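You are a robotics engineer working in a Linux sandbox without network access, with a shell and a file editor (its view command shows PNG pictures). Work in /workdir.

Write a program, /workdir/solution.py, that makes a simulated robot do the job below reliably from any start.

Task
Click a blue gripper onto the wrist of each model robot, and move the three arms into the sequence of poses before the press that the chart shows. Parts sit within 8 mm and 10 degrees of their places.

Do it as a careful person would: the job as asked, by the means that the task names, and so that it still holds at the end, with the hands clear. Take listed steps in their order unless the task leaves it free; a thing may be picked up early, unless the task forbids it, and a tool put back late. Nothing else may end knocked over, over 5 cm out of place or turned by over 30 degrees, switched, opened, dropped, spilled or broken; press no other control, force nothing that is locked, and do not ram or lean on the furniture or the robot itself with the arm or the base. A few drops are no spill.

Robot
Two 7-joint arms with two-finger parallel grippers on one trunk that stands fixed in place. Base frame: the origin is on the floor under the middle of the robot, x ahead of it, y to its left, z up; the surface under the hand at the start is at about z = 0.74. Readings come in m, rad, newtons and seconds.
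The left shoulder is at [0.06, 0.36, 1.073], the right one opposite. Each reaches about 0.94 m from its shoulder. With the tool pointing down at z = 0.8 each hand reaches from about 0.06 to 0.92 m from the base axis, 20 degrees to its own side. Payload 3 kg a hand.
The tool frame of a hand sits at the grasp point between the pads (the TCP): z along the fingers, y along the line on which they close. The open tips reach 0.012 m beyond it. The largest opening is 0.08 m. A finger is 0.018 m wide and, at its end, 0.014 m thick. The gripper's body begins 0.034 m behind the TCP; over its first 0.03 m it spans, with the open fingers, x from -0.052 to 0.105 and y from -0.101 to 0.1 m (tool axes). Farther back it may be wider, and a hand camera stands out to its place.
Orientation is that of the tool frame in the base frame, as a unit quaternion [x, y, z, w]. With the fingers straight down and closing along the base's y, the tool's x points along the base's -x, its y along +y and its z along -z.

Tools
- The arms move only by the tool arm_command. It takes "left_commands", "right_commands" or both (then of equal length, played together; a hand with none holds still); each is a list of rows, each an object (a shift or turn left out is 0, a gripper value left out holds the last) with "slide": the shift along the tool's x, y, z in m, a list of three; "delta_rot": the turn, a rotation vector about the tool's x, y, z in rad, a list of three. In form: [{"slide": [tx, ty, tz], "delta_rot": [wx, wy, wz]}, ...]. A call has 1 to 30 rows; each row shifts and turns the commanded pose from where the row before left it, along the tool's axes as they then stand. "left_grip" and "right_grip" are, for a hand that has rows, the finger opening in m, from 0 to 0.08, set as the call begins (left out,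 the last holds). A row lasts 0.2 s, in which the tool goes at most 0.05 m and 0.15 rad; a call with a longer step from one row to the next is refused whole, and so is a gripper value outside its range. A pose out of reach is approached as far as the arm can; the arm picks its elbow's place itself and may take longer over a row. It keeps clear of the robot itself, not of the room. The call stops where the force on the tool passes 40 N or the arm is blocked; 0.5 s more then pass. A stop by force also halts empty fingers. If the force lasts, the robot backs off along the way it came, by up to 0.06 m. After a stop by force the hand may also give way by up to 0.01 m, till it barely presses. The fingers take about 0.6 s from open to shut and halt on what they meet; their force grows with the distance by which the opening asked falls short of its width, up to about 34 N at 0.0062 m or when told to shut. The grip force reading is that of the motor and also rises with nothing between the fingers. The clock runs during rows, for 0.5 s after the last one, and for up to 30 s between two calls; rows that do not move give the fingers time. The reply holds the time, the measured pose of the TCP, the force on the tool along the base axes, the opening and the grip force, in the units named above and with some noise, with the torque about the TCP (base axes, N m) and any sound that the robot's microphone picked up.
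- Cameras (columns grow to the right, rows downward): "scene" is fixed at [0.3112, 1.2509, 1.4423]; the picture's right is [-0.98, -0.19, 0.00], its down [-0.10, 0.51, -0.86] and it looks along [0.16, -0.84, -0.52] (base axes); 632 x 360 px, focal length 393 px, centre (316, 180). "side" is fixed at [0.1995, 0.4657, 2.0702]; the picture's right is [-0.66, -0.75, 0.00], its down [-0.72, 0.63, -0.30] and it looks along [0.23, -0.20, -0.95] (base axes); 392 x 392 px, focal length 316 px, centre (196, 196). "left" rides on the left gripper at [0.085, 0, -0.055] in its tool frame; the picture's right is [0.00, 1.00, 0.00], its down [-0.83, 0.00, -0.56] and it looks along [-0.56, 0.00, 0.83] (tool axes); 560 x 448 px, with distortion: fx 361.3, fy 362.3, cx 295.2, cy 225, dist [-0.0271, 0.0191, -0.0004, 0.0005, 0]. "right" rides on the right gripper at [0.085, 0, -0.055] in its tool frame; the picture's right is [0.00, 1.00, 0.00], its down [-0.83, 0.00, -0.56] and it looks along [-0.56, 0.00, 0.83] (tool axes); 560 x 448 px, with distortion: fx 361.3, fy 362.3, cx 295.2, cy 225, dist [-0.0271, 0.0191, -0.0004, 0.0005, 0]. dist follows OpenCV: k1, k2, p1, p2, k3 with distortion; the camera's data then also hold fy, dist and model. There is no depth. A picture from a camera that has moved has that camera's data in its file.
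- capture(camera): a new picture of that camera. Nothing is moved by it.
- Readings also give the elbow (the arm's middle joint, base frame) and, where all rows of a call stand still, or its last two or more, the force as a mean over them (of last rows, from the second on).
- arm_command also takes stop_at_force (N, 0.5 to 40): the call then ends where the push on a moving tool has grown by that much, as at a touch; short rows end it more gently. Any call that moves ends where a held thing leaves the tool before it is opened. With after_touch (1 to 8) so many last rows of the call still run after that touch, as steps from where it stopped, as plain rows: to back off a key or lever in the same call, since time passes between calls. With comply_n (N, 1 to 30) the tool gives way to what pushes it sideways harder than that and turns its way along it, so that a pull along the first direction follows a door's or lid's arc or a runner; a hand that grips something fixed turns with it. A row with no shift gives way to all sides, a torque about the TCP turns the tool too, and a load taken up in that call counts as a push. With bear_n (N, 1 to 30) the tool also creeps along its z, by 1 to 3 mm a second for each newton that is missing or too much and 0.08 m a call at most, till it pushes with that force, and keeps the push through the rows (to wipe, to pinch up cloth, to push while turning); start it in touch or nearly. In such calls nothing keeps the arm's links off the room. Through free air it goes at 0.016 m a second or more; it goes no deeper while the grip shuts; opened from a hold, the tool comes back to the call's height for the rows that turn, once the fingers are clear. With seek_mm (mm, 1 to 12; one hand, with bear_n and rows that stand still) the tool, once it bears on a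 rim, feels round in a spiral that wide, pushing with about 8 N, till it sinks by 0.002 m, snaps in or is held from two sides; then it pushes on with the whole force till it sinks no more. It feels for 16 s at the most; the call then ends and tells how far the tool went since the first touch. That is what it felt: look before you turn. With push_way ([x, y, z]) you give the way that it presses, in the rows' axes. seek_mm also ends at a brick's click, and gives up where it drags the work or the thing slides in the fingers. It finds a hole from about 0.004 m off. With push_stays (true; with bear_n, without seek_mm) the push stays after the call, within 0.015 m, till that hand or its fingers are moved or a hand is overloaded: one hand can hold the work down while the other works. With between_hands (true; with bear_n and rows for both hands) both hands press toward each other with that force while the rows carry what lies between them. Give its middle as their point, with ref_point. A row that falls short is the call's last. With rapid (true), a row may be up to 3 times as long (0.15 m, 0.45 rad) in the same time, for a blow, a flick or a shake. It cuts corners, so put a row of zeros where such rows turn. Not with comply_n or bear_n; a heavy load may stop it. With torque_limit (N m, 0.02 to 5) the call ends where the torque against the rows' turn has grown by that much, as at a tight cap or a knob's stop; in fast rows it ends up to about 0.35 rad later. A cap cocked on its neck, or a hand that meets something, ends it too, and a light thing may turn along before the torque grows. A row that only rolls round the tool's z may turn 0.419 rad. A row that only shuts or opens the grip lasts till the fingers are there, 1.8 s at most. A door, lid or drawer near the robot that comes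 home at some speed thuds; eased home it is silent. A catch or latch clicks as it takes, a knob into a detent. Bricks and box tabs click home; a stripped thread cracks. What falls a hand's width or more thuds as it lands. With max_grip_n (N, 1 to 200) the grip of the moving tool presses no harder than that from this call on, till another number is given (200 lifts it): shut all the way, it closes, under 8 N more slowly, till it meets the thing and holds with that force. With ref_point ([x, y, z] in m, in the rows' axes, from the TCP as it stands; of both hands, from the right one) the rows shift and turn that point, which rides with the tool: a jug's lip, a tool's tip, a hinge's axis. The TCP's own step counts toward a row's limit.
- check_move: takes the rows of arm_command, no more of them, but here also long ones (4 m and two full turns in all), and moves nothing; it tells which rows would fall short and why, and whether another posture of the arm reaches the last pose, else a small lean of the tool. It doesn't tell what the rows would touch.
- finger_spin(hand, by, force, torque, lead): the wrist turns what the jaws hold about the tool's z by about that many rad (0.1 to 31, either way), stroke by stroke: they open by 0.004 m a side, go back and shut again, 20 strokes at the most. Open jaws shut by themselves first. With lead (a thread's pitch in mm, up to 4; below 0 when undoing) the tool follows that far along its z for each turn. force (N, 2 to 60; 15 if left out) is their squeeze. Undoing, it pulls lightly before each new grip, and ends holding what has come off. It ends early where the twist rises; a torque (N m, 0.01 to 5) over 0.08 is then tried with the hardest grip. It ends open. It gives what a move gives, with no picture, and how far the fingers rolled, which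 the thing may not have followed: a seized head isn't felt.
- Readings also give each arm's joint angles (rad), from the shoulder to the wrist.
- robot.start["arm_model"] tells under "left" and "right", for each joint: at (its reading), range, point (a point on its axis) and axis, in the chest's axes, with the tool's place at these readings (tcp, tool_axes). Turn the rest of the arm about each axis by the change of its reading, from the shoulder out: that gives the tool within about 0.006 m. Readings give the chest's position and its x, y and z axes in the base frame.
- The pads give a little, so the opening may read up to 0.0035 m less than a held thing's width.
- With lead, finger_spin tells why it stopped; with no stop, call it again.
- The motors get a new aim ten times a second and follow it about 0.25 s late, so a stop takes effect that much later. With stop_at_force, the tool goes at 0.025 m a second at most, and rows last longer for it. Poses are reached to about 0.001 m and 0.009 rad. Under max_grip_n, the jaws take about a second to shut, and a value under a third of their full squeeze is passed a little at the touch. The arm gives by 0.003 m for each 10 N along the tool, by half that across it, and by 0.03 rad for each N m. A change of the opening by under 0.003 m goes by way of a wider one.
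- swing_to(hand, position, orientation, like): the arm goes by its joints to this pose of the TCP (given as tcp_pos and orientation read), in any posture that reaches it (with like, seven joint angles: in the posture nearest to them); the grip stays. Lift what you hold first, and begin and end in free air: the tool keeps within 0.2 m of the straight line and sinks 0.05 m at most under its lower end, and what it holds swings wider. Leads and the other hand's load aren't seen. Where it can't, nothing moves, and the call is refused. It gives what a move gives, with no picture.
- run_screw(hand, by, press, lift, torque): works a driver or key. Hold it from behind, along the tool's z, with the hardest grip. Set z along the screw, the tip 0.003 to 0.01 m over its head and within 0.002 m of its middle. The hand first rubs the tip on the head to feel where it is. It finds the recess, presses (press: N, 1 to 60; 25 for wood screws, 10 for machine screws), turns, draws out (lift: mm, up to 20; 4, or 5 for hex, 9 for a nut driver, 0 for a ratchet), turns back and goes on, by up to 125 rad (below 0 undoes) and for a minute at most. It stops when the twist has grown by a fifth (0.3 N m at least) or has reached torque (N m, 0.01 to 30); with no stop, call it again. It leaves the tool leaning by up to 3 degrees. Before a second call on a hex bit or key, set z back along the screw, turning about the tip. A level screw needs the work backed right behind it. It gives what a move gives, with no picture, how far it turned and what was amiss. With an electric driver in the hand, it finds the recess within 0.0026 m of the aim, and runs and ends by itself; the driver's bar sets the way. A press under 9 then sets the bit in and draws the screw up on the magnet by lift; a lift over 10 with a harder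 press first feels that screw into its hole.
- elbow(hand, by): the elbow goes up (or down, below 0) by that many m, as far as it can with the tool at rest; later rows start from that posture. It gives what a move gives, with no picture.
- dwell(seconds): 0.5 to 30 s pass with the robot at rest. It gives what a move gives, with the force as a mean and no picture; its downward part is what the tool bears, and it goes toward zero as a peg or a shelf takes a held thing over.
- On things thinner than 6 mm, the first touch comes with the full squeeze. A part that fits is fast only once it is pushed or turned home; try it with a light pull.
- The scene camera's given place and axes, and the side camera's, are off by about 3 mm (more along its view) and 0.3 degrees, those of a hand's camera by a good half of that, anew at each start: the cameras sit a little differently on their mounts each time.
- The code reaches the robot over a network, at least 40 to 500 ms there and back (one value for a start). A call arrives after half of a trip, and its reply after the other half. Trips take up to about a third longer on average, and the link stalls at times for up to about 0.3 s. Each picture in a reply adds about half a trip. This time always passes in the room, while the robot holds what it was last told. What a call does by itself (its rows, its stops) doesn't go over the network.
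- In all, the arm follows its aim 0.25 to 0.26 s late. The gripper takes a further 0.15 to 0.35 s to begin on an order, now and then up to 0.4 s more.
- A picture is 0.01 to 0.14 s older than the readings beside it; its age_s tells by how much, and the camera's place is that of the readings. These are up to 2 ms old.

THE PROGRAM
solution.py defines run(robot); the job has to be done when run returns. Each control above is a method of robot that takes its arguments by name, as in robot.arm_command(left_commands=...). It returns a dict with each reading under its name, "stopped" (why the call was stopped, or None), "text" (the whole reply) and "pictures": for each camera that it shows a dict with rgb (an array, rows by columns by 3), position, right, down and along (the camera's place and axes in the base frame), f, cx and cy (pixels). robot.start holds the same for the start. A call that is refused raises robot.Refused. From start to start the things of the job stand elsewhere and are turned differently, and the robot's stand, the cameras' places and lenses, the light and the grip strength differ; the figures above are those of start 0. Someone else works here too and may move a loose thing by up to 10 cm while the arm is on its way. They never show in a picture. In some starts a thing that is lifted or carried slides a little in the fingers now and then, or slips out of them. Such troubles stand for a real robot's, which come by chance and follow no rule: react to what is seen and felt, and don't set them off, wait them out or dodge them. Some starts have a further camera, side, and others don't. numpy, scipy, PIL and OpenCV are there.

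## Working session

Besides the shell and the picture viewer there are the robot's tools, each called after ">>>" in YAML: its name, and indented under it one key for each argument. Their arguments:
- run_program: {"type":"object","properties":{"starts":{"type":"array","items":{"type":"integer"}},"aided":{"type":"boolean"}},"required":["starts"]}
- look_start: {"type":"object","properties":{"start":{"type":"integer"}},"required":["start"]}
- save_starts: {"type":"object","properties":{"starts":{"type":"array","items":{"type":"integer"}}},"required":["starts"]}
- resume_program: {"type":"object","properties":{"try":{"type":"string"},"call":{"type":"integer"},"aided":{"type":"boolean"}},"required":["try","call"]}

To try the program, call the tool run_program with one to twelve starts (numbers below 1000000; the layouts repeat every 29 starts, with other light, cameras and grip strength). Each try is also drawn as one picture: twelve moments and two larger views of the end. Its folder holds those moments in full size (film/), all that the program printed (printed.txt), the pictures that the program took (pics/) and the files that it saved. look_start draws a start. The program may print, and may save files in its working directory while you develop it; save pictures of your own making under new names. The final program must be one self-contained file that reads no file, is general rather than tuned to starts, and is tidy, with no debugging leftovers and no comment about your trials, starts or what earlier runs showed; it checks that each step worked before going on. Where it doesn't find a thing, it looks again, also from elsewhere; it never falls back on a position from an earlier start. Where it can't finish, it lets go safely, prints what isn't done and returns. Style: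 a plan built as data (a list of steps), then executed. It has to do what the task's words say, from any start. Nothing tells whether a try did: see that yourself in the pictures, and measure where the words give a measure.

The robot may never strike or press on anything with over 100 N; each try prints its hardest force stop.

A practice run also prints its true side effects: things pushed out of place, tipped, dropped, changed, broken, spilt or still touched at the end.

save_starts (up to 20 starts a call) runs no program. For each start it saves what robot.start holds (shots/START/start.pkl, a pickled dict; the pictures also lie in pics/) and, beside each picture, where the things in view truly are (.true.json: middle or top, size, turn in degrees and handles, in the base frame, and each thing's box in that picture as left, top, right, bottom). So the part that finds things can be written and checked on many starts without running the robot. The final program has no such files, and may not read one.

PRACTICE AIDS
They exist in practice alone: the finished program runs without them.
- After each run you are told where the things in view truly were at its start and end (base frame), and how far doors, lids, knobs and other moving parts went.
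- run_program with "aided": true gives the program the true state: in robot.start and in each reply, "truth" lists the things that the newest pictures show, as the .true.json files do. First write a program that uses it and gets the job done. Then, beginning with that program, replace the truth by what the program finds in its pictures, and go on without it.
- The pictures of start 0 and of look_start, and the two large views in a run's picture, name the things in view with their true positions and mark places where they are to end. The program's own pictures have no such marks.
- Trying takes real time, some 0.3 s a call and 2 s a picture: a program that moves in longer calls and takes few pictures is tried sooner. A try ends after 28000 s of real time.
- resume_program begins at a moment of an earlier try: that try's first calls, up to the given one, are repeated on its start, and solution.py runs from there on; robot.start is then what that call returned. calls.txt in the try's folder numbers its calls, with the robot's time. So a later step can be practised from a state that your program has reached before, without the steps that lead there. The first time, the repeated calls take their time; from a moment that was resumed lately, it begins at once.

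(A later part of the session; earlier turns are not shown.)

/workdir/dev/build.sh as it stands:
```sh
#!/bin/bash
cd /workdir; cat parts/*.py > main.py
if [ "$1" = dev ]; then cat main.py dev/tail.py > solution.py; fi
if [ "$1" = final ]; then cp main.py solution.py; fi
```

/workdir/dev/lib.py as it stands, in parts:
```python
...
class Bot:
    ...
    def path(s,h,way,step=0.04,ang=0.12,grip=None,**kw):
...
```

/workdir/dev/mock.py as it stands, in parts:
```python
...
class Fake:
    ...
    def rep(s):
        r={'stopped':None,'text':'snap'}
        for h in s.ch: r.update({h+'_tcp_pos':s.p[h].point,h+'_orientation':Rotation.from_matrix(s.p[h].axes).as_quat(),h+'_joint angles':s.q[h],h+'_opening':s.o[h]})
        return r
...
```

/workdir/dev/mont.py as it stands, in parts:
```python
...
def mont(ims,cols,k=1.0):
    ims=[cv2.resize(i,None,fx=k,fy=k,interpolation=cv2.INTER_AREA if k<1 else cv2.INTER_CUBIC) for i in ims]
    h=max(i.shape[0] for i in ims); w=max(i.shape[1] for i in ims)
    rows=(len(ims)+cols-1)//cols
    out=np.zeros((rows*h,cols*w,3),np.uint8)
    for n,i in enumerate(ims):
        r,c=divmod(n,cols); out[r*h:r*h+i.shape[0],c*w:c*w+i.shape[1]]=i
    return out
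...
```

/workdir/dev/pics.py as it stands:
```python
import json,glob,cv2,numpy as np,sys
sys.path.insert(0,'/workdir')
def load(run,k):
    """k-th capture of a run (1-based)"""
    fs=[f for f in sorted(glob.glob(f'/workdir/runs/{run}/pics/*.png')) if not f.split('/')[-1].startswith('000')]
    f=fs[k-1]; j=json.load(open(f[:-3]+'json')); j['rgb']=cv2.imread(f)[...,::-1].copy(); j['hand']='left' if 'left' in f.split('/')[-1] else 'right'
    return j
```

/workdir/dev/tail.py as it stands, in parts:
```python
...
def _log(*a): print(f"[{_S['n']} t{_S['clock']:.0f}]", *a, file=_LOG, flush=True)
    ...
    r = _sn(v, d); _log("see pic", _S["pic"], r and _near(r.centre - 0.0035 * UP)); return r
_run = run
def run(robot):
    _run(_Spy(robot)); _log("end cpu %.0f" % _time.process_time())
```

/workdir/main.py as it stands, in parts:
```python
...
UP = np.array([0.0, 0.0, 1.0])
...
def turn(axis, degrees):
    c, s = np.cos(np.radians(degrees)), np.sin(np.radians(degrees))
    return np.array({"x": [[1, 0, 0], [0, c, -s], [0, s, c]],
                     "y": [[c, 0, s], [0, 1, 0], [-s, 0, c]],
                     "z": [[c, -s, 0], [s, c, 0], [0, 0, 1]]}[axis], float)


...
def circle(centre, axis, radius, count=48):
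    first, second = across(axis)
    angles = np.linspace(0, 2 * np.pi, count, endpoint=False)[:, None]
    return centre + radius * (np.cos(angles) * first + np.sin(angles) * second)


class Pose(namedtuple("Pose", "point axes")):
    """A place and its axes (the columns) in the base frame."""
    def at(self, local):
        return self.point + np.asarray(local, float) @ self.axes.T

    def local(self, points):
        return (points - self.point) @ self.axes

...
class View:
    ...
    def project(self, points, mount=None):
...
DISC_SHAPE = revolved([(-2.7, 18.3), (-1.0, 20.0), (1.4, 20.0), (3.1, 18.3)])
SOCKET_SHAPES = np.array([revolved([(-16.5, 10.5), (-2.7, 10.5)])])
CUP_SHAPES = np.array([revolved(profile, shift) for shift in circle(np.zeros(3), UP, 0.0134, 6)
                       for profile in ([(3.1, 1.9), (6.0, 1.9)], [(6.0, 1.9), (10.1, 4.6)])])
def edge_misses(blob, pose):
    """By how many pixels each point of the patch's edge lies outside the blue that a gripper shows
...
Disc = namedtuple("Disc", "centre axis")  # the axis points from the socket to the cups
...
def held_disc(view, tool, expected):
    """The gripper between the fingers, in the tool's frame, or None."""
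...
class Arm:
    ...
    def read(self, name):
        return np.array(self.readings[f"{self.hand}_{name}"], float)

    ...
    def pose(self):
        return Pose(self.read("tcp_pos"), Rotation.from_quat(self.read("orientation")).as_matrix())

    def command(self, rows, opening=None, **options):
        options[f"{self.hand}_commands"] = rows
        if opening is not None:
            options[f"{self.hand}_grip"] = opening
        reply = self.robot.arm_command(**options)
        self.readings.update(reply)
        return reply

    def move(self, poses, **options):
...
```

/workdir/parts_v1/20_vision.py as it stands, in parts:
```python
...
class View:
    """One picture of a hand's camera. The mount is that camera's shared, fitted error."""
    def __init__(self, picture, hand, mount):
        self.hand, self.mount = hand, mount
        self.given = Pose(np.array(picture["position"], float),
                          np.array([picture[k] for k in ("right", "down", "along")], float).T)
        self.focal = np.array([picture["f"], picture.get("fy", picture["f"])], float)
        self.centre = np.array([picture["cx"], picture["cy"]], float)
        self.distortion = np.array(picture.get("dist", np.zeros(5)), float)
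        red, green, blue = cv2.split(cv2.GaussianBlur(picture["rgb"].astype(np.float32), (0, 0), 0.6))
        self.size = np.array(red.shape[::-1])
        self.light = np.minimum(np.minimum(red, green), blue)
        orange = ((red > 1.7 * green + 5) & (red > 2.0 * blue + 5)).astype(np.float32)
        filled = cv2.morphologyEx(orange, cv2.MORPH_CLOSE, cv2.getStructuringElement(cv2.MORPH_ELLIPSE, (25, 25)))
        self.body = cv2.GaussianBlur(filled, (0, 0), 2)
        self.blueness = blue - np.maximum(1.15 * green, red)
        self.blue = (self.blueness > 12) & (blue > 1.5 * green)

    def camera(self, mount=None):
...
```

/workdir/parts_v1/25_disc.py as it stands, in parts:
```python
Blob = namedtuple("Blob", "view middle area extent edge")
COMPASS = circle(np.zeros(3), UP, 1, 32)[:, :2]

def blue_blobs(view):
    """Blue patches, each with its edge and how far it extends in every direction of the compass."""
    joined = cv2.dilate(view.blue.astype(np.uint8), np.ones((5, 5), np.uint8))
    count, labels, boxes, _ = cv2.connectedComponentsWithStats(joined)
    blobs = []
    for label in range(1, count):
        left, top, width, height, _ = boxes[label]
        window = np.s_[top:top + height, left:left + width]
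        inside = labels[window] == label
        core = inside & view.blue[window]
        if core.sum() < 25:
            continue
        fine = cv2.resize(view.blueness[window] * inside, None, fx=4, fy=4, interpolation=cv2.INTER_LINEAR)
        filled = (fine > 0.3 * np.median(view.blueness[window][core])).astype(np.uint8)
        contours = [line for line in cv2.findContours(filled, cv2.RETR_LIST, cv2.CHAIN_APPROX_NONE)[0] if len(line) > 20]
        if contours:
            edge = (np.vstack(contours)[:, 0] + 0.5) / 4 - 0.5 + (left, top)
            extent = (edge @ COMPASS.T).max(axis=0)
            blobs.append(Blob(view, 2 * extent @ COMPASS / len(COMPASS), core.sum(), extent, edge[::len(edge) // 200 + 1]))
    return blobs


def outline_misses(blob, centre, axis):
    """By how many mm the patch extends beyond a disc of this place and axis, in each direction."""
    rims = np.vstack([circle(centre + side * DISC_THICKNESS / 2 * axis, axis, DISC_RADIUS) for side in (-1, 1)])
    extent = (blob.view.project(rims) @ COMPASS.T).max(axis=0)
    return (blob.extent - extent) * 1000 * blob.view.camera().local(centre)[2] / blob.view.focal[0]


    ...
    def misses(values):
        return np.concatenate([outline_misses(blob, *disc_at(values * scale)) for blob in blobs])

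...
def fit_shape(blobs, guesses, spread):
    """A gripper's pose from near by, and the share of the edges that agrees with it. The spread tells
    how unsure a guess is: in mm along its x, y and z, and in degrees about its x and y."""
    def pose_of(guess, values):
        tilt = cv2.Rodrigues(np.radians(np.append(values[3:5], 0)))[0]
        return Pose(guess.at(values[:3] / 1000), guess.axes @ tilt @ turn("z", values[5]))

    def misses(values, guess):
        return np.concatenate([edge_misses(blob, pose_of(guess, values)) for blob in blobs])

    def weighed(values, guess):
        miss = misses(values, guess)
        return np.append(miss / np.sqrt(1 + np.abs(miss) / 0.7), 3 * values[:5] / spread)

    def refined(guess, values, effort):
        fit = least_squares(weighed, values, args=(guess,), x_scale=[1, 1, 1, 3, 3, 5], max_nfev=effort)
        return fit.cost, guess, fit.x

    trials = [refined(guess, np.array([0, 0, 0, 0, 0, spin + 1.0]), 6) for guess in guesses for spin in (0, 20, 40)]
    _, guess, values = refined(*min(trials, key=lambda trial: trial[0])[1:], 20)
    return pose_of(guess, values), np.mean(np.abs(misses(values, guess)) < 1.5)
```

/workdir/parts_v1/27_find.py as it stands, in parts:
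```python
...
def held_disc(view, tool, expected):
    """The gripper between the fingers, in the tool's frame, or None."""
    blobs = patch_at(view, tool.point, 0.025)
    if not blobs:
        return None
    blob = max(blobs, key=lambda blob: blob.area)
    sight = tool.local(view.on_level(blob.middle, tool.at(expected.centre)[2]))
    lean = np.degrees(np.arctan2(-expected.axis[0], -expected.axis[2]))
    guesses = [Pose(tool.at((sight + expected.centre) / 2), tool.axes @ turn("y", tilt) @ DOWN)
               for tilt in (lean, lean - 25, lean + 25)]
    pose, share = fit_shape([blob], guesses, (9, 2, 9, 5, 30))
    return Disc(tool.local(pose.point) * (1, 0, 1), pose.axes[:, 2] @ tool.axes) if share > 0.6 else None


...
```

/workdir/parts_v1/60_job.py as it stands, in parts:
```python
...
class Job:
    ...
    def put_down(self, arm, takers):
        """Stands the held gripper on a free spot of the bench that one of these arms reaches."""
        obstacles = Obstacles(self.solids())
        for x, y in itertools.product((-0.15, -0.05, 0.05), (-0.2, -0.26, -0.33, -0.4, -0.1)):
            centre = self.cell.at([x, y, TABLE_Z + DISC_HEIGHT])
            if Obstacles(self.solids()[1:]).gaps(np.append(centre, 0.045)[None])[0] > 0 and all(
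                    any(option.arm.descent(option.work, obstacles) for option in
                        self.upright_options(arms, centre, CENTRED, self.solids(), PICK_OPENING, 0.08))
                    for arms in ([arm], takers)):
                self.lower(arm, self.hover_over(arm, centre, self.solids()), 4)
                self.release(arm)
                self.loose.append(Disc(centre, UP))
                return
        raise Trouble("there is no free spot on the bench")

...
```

```bash
cd /workdir; python3 - <<'E'
import re
p='parts/20_vision.py'; s=open(p).read()
s=s.replace('''        self.blueness = blue - np.maximum(1.15 * green, red)
        self.blue = (self.blueness > 12) & (blue > 1.5 * green)
''','''        tint = blue - np.maximum(green, red)
        self.deep_blue = (tint > 12 + 0.15 * green) & (blue > 1.5 * green)
        self.blueness = tint - np.maximum(0.33 * cv2.dilate(tint, np.ones((7, 7))), 4 + 0.12 * green)
''')
open(p,'w').write(s)
p='parts/25_disc.py'; s=open(p).read()
old=s[s.index('def blue_blobs'):s.index('def outline_misses')]
new='''def blue_blobs(view):
    """Blue patches, each with its edge and how far it extends in every direction of the compass.
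    A sheen pales the disc, so pale blue counts where it is joined to deep blue."""
    joined = cv2.dilate((view.blueness > 0).astype(np.uint8), np.ones((5, 5), np.uint8))
    _, labels, boxes, _ = cv2.connectedComponentsWithStats(joined)
    areas = np.bincount(labels[view.deep_blue])
    blobs = []
    for label in np.flatnonzero(areas[1:] >= 25) + 1:
        left, top, width, height, _ = boxes[label]
        window = np.s_[top:top + height, left:left + width]
        fine = cv2.resize(np.where(labels[window] == label, view.blueness[window], -1), None, fx=4, fy=4)
        lines = cv2.findContours((fine > 0).astype(np.uint8), cv2.RETR_LIST, cv2.CHAIN_APPROX_NONE)[0]
        lines = [line for line in lines if len(line) > 40]
        if lines:
            edge = (np.vstack(lines)[:, 0] + 0.5) / 4 - 0.5 + (left, top)
            extent = (edge @ COMPASS.T).max(axis=0)
            middle = 2 * extent @ COMPASS / len(COMPASS)
            blobs.append(Blob(view, middle, areas[label], extent, edge[::len(edge) // 200 + 1]))
    return blobs


'''
s=s.replace(old,new); open(p,'w').write(s)
E
dev/build.sh; cat > dev/t_replay.py <<'E'
"""replays in-hand / near pictures of logged aided runs through old and new vision"""
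import sys,re,glob,importlib; sys.path.insert(0,'/workdir/dev')
from pics import *
import main as N, main_v1 as O
np.set_printoptions(precision=1,suppress=True,linewidth=200,floatmode='fixed')
def nums(s): return np.array([float(x) for x in re.findall(r'-?\d+\.?\d*(?:e-?\d+)?',s)])
CAM=N.Pose(np.array([0.085,0,-0.055]),np.array([[0,1,0],[-0.829,0,-0.559],[-0.559,0,0.829]]).T)
def tool_of(v):
    ax=v.given.axes@CAM.axes.T; return N.Pose(v.given.point-ax@CAM.point,ax)
out={'O':[], 'N':[]}
for run in sys.argv[1:]:
    L=open(f'runs/{run}/log.txt').read().split('\n')
    m={h:nums(re.search(h+r"', array\(\[([^\]]*)",L[0]).group(1))/1000 for h in ('left','right')}
    for l in L:
        a=re.search(r'in hand pic (\d+) (\w+) \[([^\]]*)\] tilt (\S+) est-true \[([^\]]*)\]',l)
        if not a: continue
        k=int(a.group(1)); p=load(run,k); h=p['hand']; t=np.radians(float(a.group(4))); row=[]
        for tag,M in (('O',O),('N',N)):
            v=M.View(p,h,m[h]); tool=tool_of(v)
            t0=round(np.degrees(t)/11.25)*np.radians(11.25)
            d=M.held_disc(v,tool,M.Disc(np.zeros(3),np.array([np.sin(t0),0,-np.cos(t0)])))
            if d is None: row.append(None); continue
            old=nums(a.group(3)); err=nums(a.group(5))@tool.axes
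            e=d.centre*1000-old+err+3.5*(np.array([np.sin(t),0,-np.cos(t)])-d.axis)
            row.append(np.array([e[0],e[2],np.degrees(np.arctan2(d.axis[0],-d.axis[2])-t0)])); out[tag].append(row[-1])
        if row[1] is None or np.abs(row[1][:2]).max()>1.5 or abs(row[1][2])>2: print(run,k,h,row)
for t in out: print(t,len(out[t]),'mean',np.mean(out[t],0),'sd',np.std(out[t],0))
for run,ks,t0 in (('013_start25',(18,19,20),0),('013_start28',(18,19),0),('013_start8',(23,24),-22.5)):
    L=open(f'runs/{run}/log.txt').readline()
    for k in ks:
        p=load(run,k); h=p['hand']; v=N.View(p,h,nums(re.search(h+r"', array\(\[([^\]]*)",L).group(1))/1000)
        d=N.held_disc(v,tool_of(v),N.Disc(np.zeros(3),N.turn('y',-t0)@-N.UP))
        print(run,k,d and (d.centre*1000,round(np.degrees(np.arctan2(d.axis[0],-d.axis[2])),1)))
E
OMP_NUM_THREADS=1 python3 dev/t_replay.py $(cd runs; ls -d 012* 013*)
```

```text
012_start0 16 left [array([-0.2,  1.9, -0.1]), array([-0.1,  1.7,  0.1])]
012_start0 27 right [array([-0.4,  2.2, -1.0]), array([-0.0,  1.8, -0.5])]
012_start0 28 right [array([-0.0,  1.9,  0.2]), array([0.3, 1.6, 0.3])]
013_start1 11 left [array([0.5, 1.8, 0.0]), array([1.0, 1.5, 0.1])]
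013_start1 20 left [array([-0.1,  2.1, -0.5]), array([ 0.7,  1.5, -0.5])]
013_start1 21 left [array([ 1.5,  1.6, -0.7]), array([ 1.8,  1.3, -0.8])]
013_start1 26 left [array([ 0.4,  2.5, -0.3]), array([ 0.9,  2.1, -0.0])]
013_start11 17 right [array([-2.1,  4.8,  0.1]), array([ 0.4,  2.9, -0.8])]
013_start11 18 right [array([ 0.3,  2.4, -0.6]), array([ 0.5,  2.2, -0.4])]
013_start11 19 right [array([ 0.6,  2.9, -0.6]), array([ 0.7,  2.8, -0.4])]
013_start11 32 right [array([-0.8,  3.5, -0.1]), array([ 0.6,  2.6, -0.7])]
013_start11 33 right [array([-0.4,  2.6, -0.4]), array([-0.2,  2.5, -0.3])]
013_start11 34 right [array([-0.2,  2.5, -0.3]), array([-0.0,  2.3, -0.2])]
013_start11 35 right [array([ 0.2,  2.2, -0.4]), array([ 0.4,  1.9, -0.3])]
013_start22 11 left [array([ 0.6,  1.8, -0.3]), array([ 0.6,  1.7, -0.0])]
013_start22 17 left [array([-1.0,  1.9, -0.4]), array([-0.5,  1.6, -0.4])]
013_start22 18 left [array([-0.5,  2.3, -0.4]), array([-0.1,  2.0, -0.2])]
013_start22 23 left [array([-1.4,  2.8, -1.1]), array([-0.8,  1.9, -0.1])]
013_start22 24 left [array([-1.2,  2.2, -0.0]), array([-0.9,  2.0,  0.0])]
013_start22 25 left [array([-0.4,  2.4, -0.1]), array([-0.1,  2.1,  0.1])]
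013_start3 13 left [array([-0.1,  2.4,  0.2]), array([ 1.0,  1.6, -0.1])]
013_start6 11 left [array([-0.5,  2.1,  0.0]), array([-0.1,  1.8, -0.0])]
013_start6 17 right [array([-1.1,  1.9,  2.4]), array([ 0.3,  1.6, -0.4])]
013_start6 24 right [array([ 0.1,  1.7, -0.3]), array([0.2, 1.6, 0.1])]
013_start8 12 left [array([ 1.3,  1.4, -0.3]), array([ 1.5,  1.2, -0.2])]
O 56 mean [ 0.1  1.8 -0.3] sd [0.7 0.7 0.6]
N 56 mean [ 0.5  1.4 -0.2] sd [0.6 0.6 0.4]
013_start25 18 (array([ 1.5, -0.0,  0.4]), np.float64(-0.4))
013_start25 19 (array([ 1.5, -0.0,  0.4]), np.float64(-0.3))
013_start25 20 (array([ 1.4, -0.0,  0.4]), np.float64(-0.3))
013_start28 18 (array([ 0.4, -0.0,  0.2]), np.float64(-0.2))
013_start28 19 (array([ 0.5, -0.0,  0.3]), np.float64(-0.5))
013_start8 23 None
013_start8 24 (array([ 2.2, -0.0,  0.7]), np.float64(-24.5))
```

```bash
cd /workdir; cat > dev/t_fit1.py <<'E'
import sys,re; sys.path.insert(0,'/workdir/dev')
from pics import *; from mont import mont
from main import *
import main
CAM=Pose(np.array([0.085,0,-0.055]),np.array([[0,1,0],[-0.829,0,-0.559],[-0.559,0,0.829]]).T)
def tool_of(v):
    ax=v.given.axes@CAM.axes.T; return Pose(v.given.point-ax@CAM.point,ax)
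ims=[]; fs=main.fit_shape; R={}
def spy(*a): R['r']=fs(*a); R['b']=a[0][0]; return R['r']
main.fit_shape=spy
for run,k,t0 in (('013_start8',23,-22.5),('013_start8',24,-22.5),('013_start28',18,0),('013_start25',18,0)):
    p=load(run,k); v=View(p,p['hand'],np.zeros(6)); tool=tool_of(v)
    held_disc(v,tool,Disc(np.zeros(3),turn('y',-t0)@-UP)); pose,share=R['r']; b=R['b']
    print(run,k,share,(tool.local(pose.point)*1000).round(1))
    x0,y0=200,285; im=p['rgb'][...,::-1]
    c=cv2.resize(np.clip(im[y0:448,x0:x0+200]*1.8,0,255).astype(np.uint8),None,fx=3,fy=3,interpolation=cv2.INTER_CUBIC)
    for e,m in zip(b.edge,edge_misses(b,pose)): cv2.circle(c,(int((e[0]-x0+.5)*3),int((e[1]-y0+.5)*3)),2,(0,255,0) if abs(m)<1.5 else (0,0,255),-1)
    for S in [DISC_SHAPE,*SOCKET_SHAPES,*CUP_SHAPES]:
        cv2.polylines(c,[cv2.convexHull(((v.project(pose.at(S))-(x0,y0)+.5)*3).astype(np.int32))],True,(255,255,255),1)
    ims.append(c)
cv2.imwrite('v/f.png',mont(ims,2,1))
E
python3 dev/t_fit1.py
```

```text
013_start8 23 0.5714285714285714 [ 1.7 -0.   1.2]
013_start8 24 0.6613756613756614 [ 2.  -0.   1.1]
013_start28 18 0.7185929648241206 [ 1.4 -0.1 -1.7]
013_start25 18 0.8333333333333334 [ 2.  -0.7 -2.6]
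```

View /workdir/v/f.png

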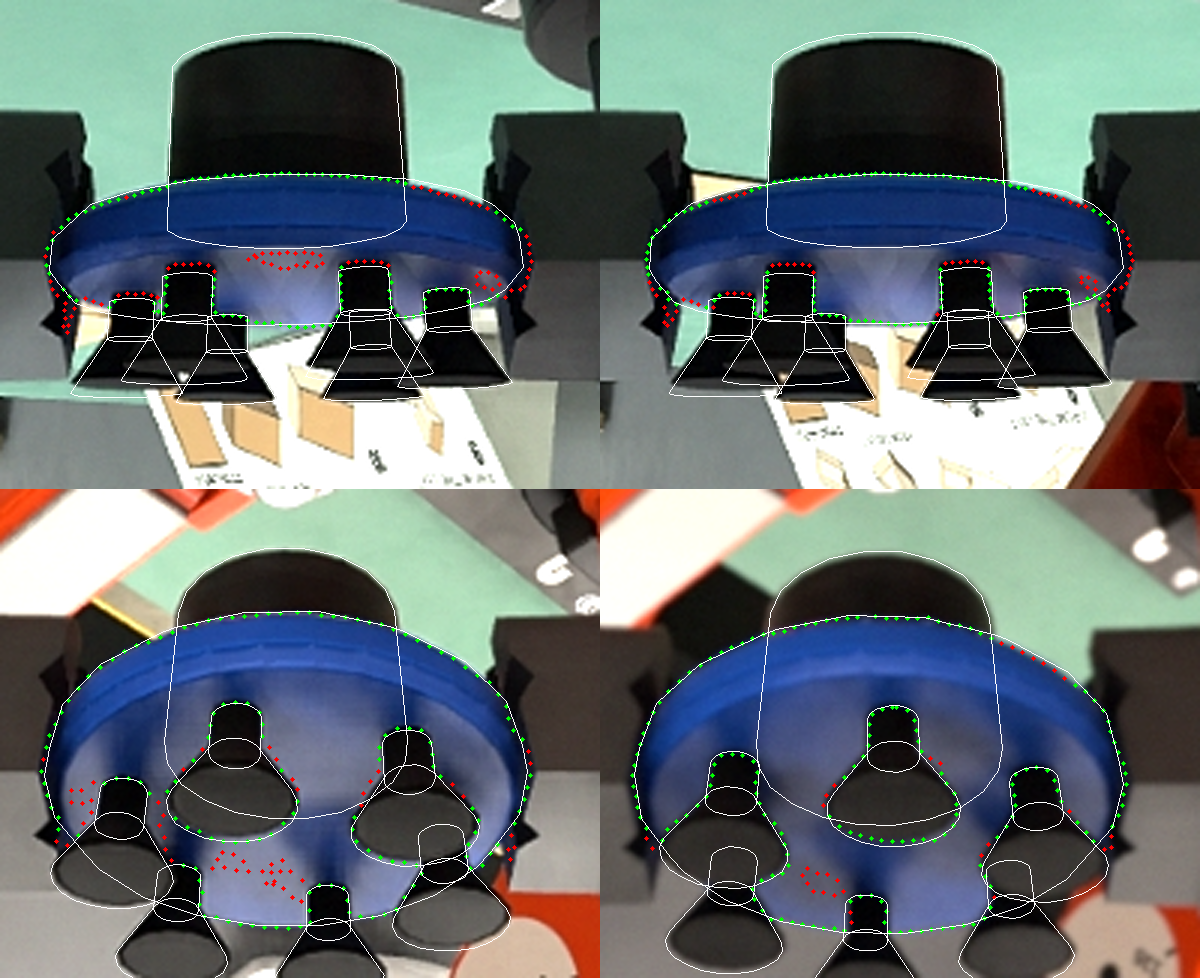

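```bash
cd /workdir; python3 - <<'E'
p='parts/25_disc.py'; s=open(p).read()
s=s.replace("np.mean(np.abs(misses(values, guess)) < 1.5)","np.mean(np.abs(misses(values, guess)) < 2)")
open(p,'w').write(s)
p='parts/27_find.py'; s=open(p).read()
s=s.replace("@ tool.axes) if share > 0.6 else None","@ tool.axes) if share > 0.5 else None")
open(p,'w').write(s)
p='parts/60_job.py'; s=open(p).read()
s=s.replace("itertools.product((-0.15, -0.05, 0.05), (-0.2, -0.26, -0.33, -0.4, -0.1))","itertools.product((0.04, -0.02, -0.08, -0.14), (-0.36, -0.42, -0.33, -0.26, -0.2))")
open(p,'w').write(s)
p='dev/tail.py'; s=open(p).read()
s=s.replace('''            return rep
        return call''','''                if "left the tool" in (rep["stopped"] or "") and s.start.get("truth"):
                    _log("   SLIP", "ori", rep[h + "_orientation"], [(t["centre"], t["tilt"]) for t in s._r.capture(camera="scene")["truth"] if "gripper" in t["name"]]); _S["pic"] += 1; _S["n"] += 1
            return rep
        return call''')
s=s.replace('''_run = run
''','''_STEPS = STEPS_HERE
_bp = build_plan
def build_plan(): return _bp()[:_STEPS]
_run = run
''')
open(p,'w').write(s)
E
cat > dev/build.sh <<'E'
#!/bin/bash
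cd /workdir; cat parts/*.py > main.py
if [ "$1" = dev ]; then cat main.py dev/tail.py | sed "s/STEPS_HERE/${2:-None}/" > solution.py; fi
if [ "$1" = final ]; then cp main.py solution.py; fi
E
dev/build.sh dev 4; cat dev/mock.py | head -70; (OMP_NUM_THREADS=1 STEPS=4 timeout 550 python3 dev/mock.py 2>&1 | tail -40)
```

```text
"""Offline kinematic mock: planning only, vision replaced by truth."""
import os,sys,pickle,json,time,glob; sys.path.insert(0,'/workdir')
import main as M
from main import *
np.set_printoptions(precision=3,suppress=True,linewidth=200)
class Refused(Exception): pass
class Fake:
    Refused=Refused
    def __init__(s,n):
        s.start=pickle.load(open(f'/workdir/shots/{n}/start.pkl','rb'))
        ch=Pose(np.array(s.start['chest position']),np.array(s.start['chest axes']).T)
        s.ch={h:Chain(s.start['arm_model'][h],ch) for h in('left','right')}
        s.q={h:np.array(s.start[h+'_joint angles']) for h in s.ch}
        s.p={h:Pose(np.array(s.start[h+'_tcp_pos']),Rotation.from_quat(s.start[h+'_orientation']).as_matrix()) for h in s.ch}
        s.o={h:0.08 for h in s.ch}; s.width=0.038; s.rows=0; s.calls=0; s.top=0; s.swings=0; s.room=9
    def rep(s):
        r={'stopped':None,'text':'snap'}
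        for h in s.ch: r.update({h+'_tcp_pos':s.p[h].point,h+'_orientation':Rotation.from_matrix(s.p[h].axes).as_quat(),h+'_joint angles':s.q[h],h+'_opening':s.o[h]})
        return r
    def arm_command(s,**k):
        s.calls+=1
        for h in s.ch:
            if h+'_grip' in k: s.o[h]=k[h+'_grip'] or (0.038 if s.o[h]==0.06 else s.o[h]-0.018 if s.o[h]>0.04 else s.o[h])
            for r in k.get(h+'_commands',[]):
                s.rows+=1; sl=np.array(r.get('slide',[0,0,0])); w=np.array(r.get('delta_rot',[0,0,0]))
                assert np.linalg.norm(sl)<=0.05 and np.linalg.norm(w)<=0.15,(sl,w)
                p=Pose(s.p[h].at(sl),s.p[h].axes@Rotation.from_rotvec(w).as_matrix())
                room=s.ch[h].room
                q=s.ch[h].follow(s.q[h],p)
                if q is None or room(q)<0: print('   IK FAIL',h,p.point); return s.rep()
                if s.o[h]==0.038: s.top=max(s.top,p.point[2])
                s.q[h],s.p[h]=q,p; s.room=min(s.room,room(q))
        return s.rep()
    def swing_to(s,hand,position,orientation,like):
        s.swings+=1; s.q[hand]=np.array(like); s.p[hand]=Pose(np.array(position),Rotation.from_quat(orientation).as_matrix()); return s.rep()
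    def check_move(s,**k): return {'text':'every row is in reach'}
def truth(n):
    G={};B=None
    for f in glob.glob(f'/workdir/shots/{n}/pics/*.true.json'):
        for t in json.load(open(f))['things']:
            if 'gripper' in t['name']: G[tuple(t['centre'][:2])]=1
            if 'middle model robot upper' in t['name']: B=t['pivot']
    return B,[np.array([*g,0.7565]) for g in G]
def sim(n,jit=None):
    B,G=truth(n); rb=Fake(n); log=[]
    if len(G)<3: log.append('only%d'%len(G)); G+= [np.array([B[0]+dx,B[1]-0.52,0.7565]) for dx in (0,0.1)][:3-len(G)]
    if jit: G=jit(B,G)
    class J(Job):
        def find_models(s):
            M.search_cell=lambda v:np.array([B[0],B[1],0])
            class S:
                def __init__(x,n,h): x.name,x.joint,x.view=n,2,x; x.hand=h
            def fc(v,p,po,m): log.append('views%d'%len(v)); return cell_frame(*p),[S(n,h) for n in 'ABC'*2 for h in('left','right')]
            M.fit_cell=fc; Job.find_models(s)
        def discs_in(s,v): return [Disc(g,UP) for g in G]
        def in_hand(s,a):
            return s.H
        def pick(s,arms):
            rb.width=0.038; a=Job.pick(s,arms)
            if a:
                g=min(G,key=lambda g:np.linalg.norm(g-a.pose.point)); G[:]=[x for x in G if x is not g]
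                s.H=Disc(a.pose.local(g+0.08*UP),a.pose.axes[2]); t=np.degrees(np.arctan2(s.H.axis[0],-s.H.axis[2]))
                if abs(t)>1: log.append('lean%d'%t)
            return a
        def put_down(s,a,t): Job.put_down(s,a,t); G.append(s.loose[-1].centre); log.append('relay')
        def click_on(s,a,n):
            rb.top=0; Job.click_on(s,a,n); log.append(n+a.hand[0]+'%d^%.2f'%(np.degrees(np.arctan2(-a.pose.axes[1,0],-a.pose.axes[0,0])),rb.top))
        def stroke(s,n,h,g):
            Job.stroke(s,n,h,g); log.append(s.arms[0].hand[0])
        def measure(s,n):
0 B[0.45, 0.215] ok views8 Al75^1.11 Bl-45^1.02 Cl-90^1.02 rows562 calls64 sw7 cpu3 room0.15
1 B[0.45, 0.465] ok views8 Al75^1.02 Bl-135^1.11 lean22 Cl-45^1.02 rows504 calls63 sw9 cpu6 room0.12
2 B[0.5, 0.165] ok views8 Al180^1.02 Br45^1.02 Cl-90^1.02 rows605 calls63 sw5 cpu5 room0.28
3 B[0.6, 0.215] ok views8 Al59^1.02 lean22 Bl165^1.02 Cr0^1.02 rows538 calls63 sw8 cpu17 room0.11
4 B[0.6, 0.115] ok views8 Al59^1.02 Br0^1.02 Cr0^1.02 rows606 calls63 sw5 cpu2 room0.04
5 B[0.55, 0.215] ok views8 Al59^1.02 Br0^1.11 Cl-90^1.02 rows636 calls62 sw3 cpu3 room0.13
6 B[0.5, 0.165] ok views8 lean22 Al-30^1.02 Br-14^1.11 Cr0^1.02 rows612 calls63 sw5 cpu19 room0.33
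7 B[0.5, 0.215] ok views8 Al59^1.02 Bl-135^1.02 Cr0^1.02 rows591 calls63 sw5 cpu3 room0.17
8 B[0.55, 0.215] ok views8 Al59^1.02 Bl-135^1.02 lean-22 Cl-59^1.02 rows619 calls68 sw7 cpu13 room0.21
9 B[0.55, 0.165] ok views8 Al45^1.02 Br0^1.02 Cl-90^1.02 rows629 calls61 sw3 cpu3 room0.10
10 B[0.55, 0.165] ok views8 Al45^1.02 Br-29^1.02 lean22 Cl180^1.02 rows597 calls63 sw5 cpu7 room0.10
11 B[0.6, 0.215] ok views8 Al59^1.02 relay Bl0^1.02 Cr0^1.02 rows698 calls78 sw6 cpu19 room0.11
12 B[0.45, 0.315] ok views8 Al75^1.11 Bl-135^1.02 Cl-89^1.02 rows550 calls64 sw7 cpu3 room0.18
13 B[0.55, 0.165] ok views8 Al59^1.02 Br0^1.02 Cl-90^0.99 rows607 calls63 sw6 cpu2 room0.10
14 B[0.45, 0.165] ok views8 Al45^1.02 Br44^1.02 Cl-90^0.99 rows596 calls63 sw6 cpu3 room0.15
15 B[0.45, 0.215] ok views8 Al75^1.11 Bl-44^1.02 Cr0^1.02 rows546 calls63 sw6 cpu6 room0.14
16 B[0.55, 0.215] ok views8 Al59^1.02 Bl-135^1.02 Cl-90^1.02 rows619 calls64 sw6 cpu3 room0.14
17 B[0.55, 0.265] ok views8 Al75^1.11 Bl-44^1.02 Cl-90^1.02 rows570 calls64 sw7 cpu3 room0.15
18 B[0.5, 0.115] ok views8 Al59^1.18 Br0^1.02 Cr0^1.02 rows588 calls63 sw5 cpu14 room0.13
19 B[0.45, 0.165] ok views8 Al-165^1.02 Bl-135^1.02 Cl-90^1.02 rows594 calls64 sw7 cpu3 room0.30
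20 B[0.5, 0.115] ok views8 Al45^1.02 lean22 Bl-134^1.02 lean22 Cr-15^1.02 rows582 calls64 sw7 cpu19 room0.21
21 B[0.5, 0.215] ok views8 Al59^1.02 Br44^1.02 Cr0^1.02 rows596 calls63 sw4 cpu5 room0.16
22 B[0.5, 0.265] ok views8 Al59^1.02 Bl-135^1.02 lean22 Cl-119^1.02 rows551 calls64 sw7 cpu44 room0.13
23 B[0.55, 0.215] ok views8 Al-59^1.02 Bl-135^1.02 Cl-90^1.02 rows631 calls64 sw6 cpu4 room0.13
24 B[0.45, 0.115] ok views8 Ar29^1.02 Bl-134^1.02 Cr0^1.02 rows639 calls65 sw5 cpu5 room0.10
25 B[0.5, 0.315] ok views8 Al45^1.02 Bl-135^1.02 lean22 Cr-59^1.02 rows563 calls63 sw6 cpu8 room0.21
26 B[0.45, 0.265] ok views8 Al75^1.11 Bl-135^1.02 lean22 Cl-45^1.02 rows557 calls65 sw7 cpu4 room0.22
27 B[0.45, 0.215] ok views8 Al75^1.11 Br44^1.02 Cl-90^1.02 rows596 calls63 sw5 cpu2 room0.12
28 B[0.45, 0.115] ok views8 Ar0^1.11 Bl-135^1.02 Cr0^1.02 rows614 calls67 sw8 cpu7 room0.11
Gripper for C: the held gripper can't be brought to its place.
```

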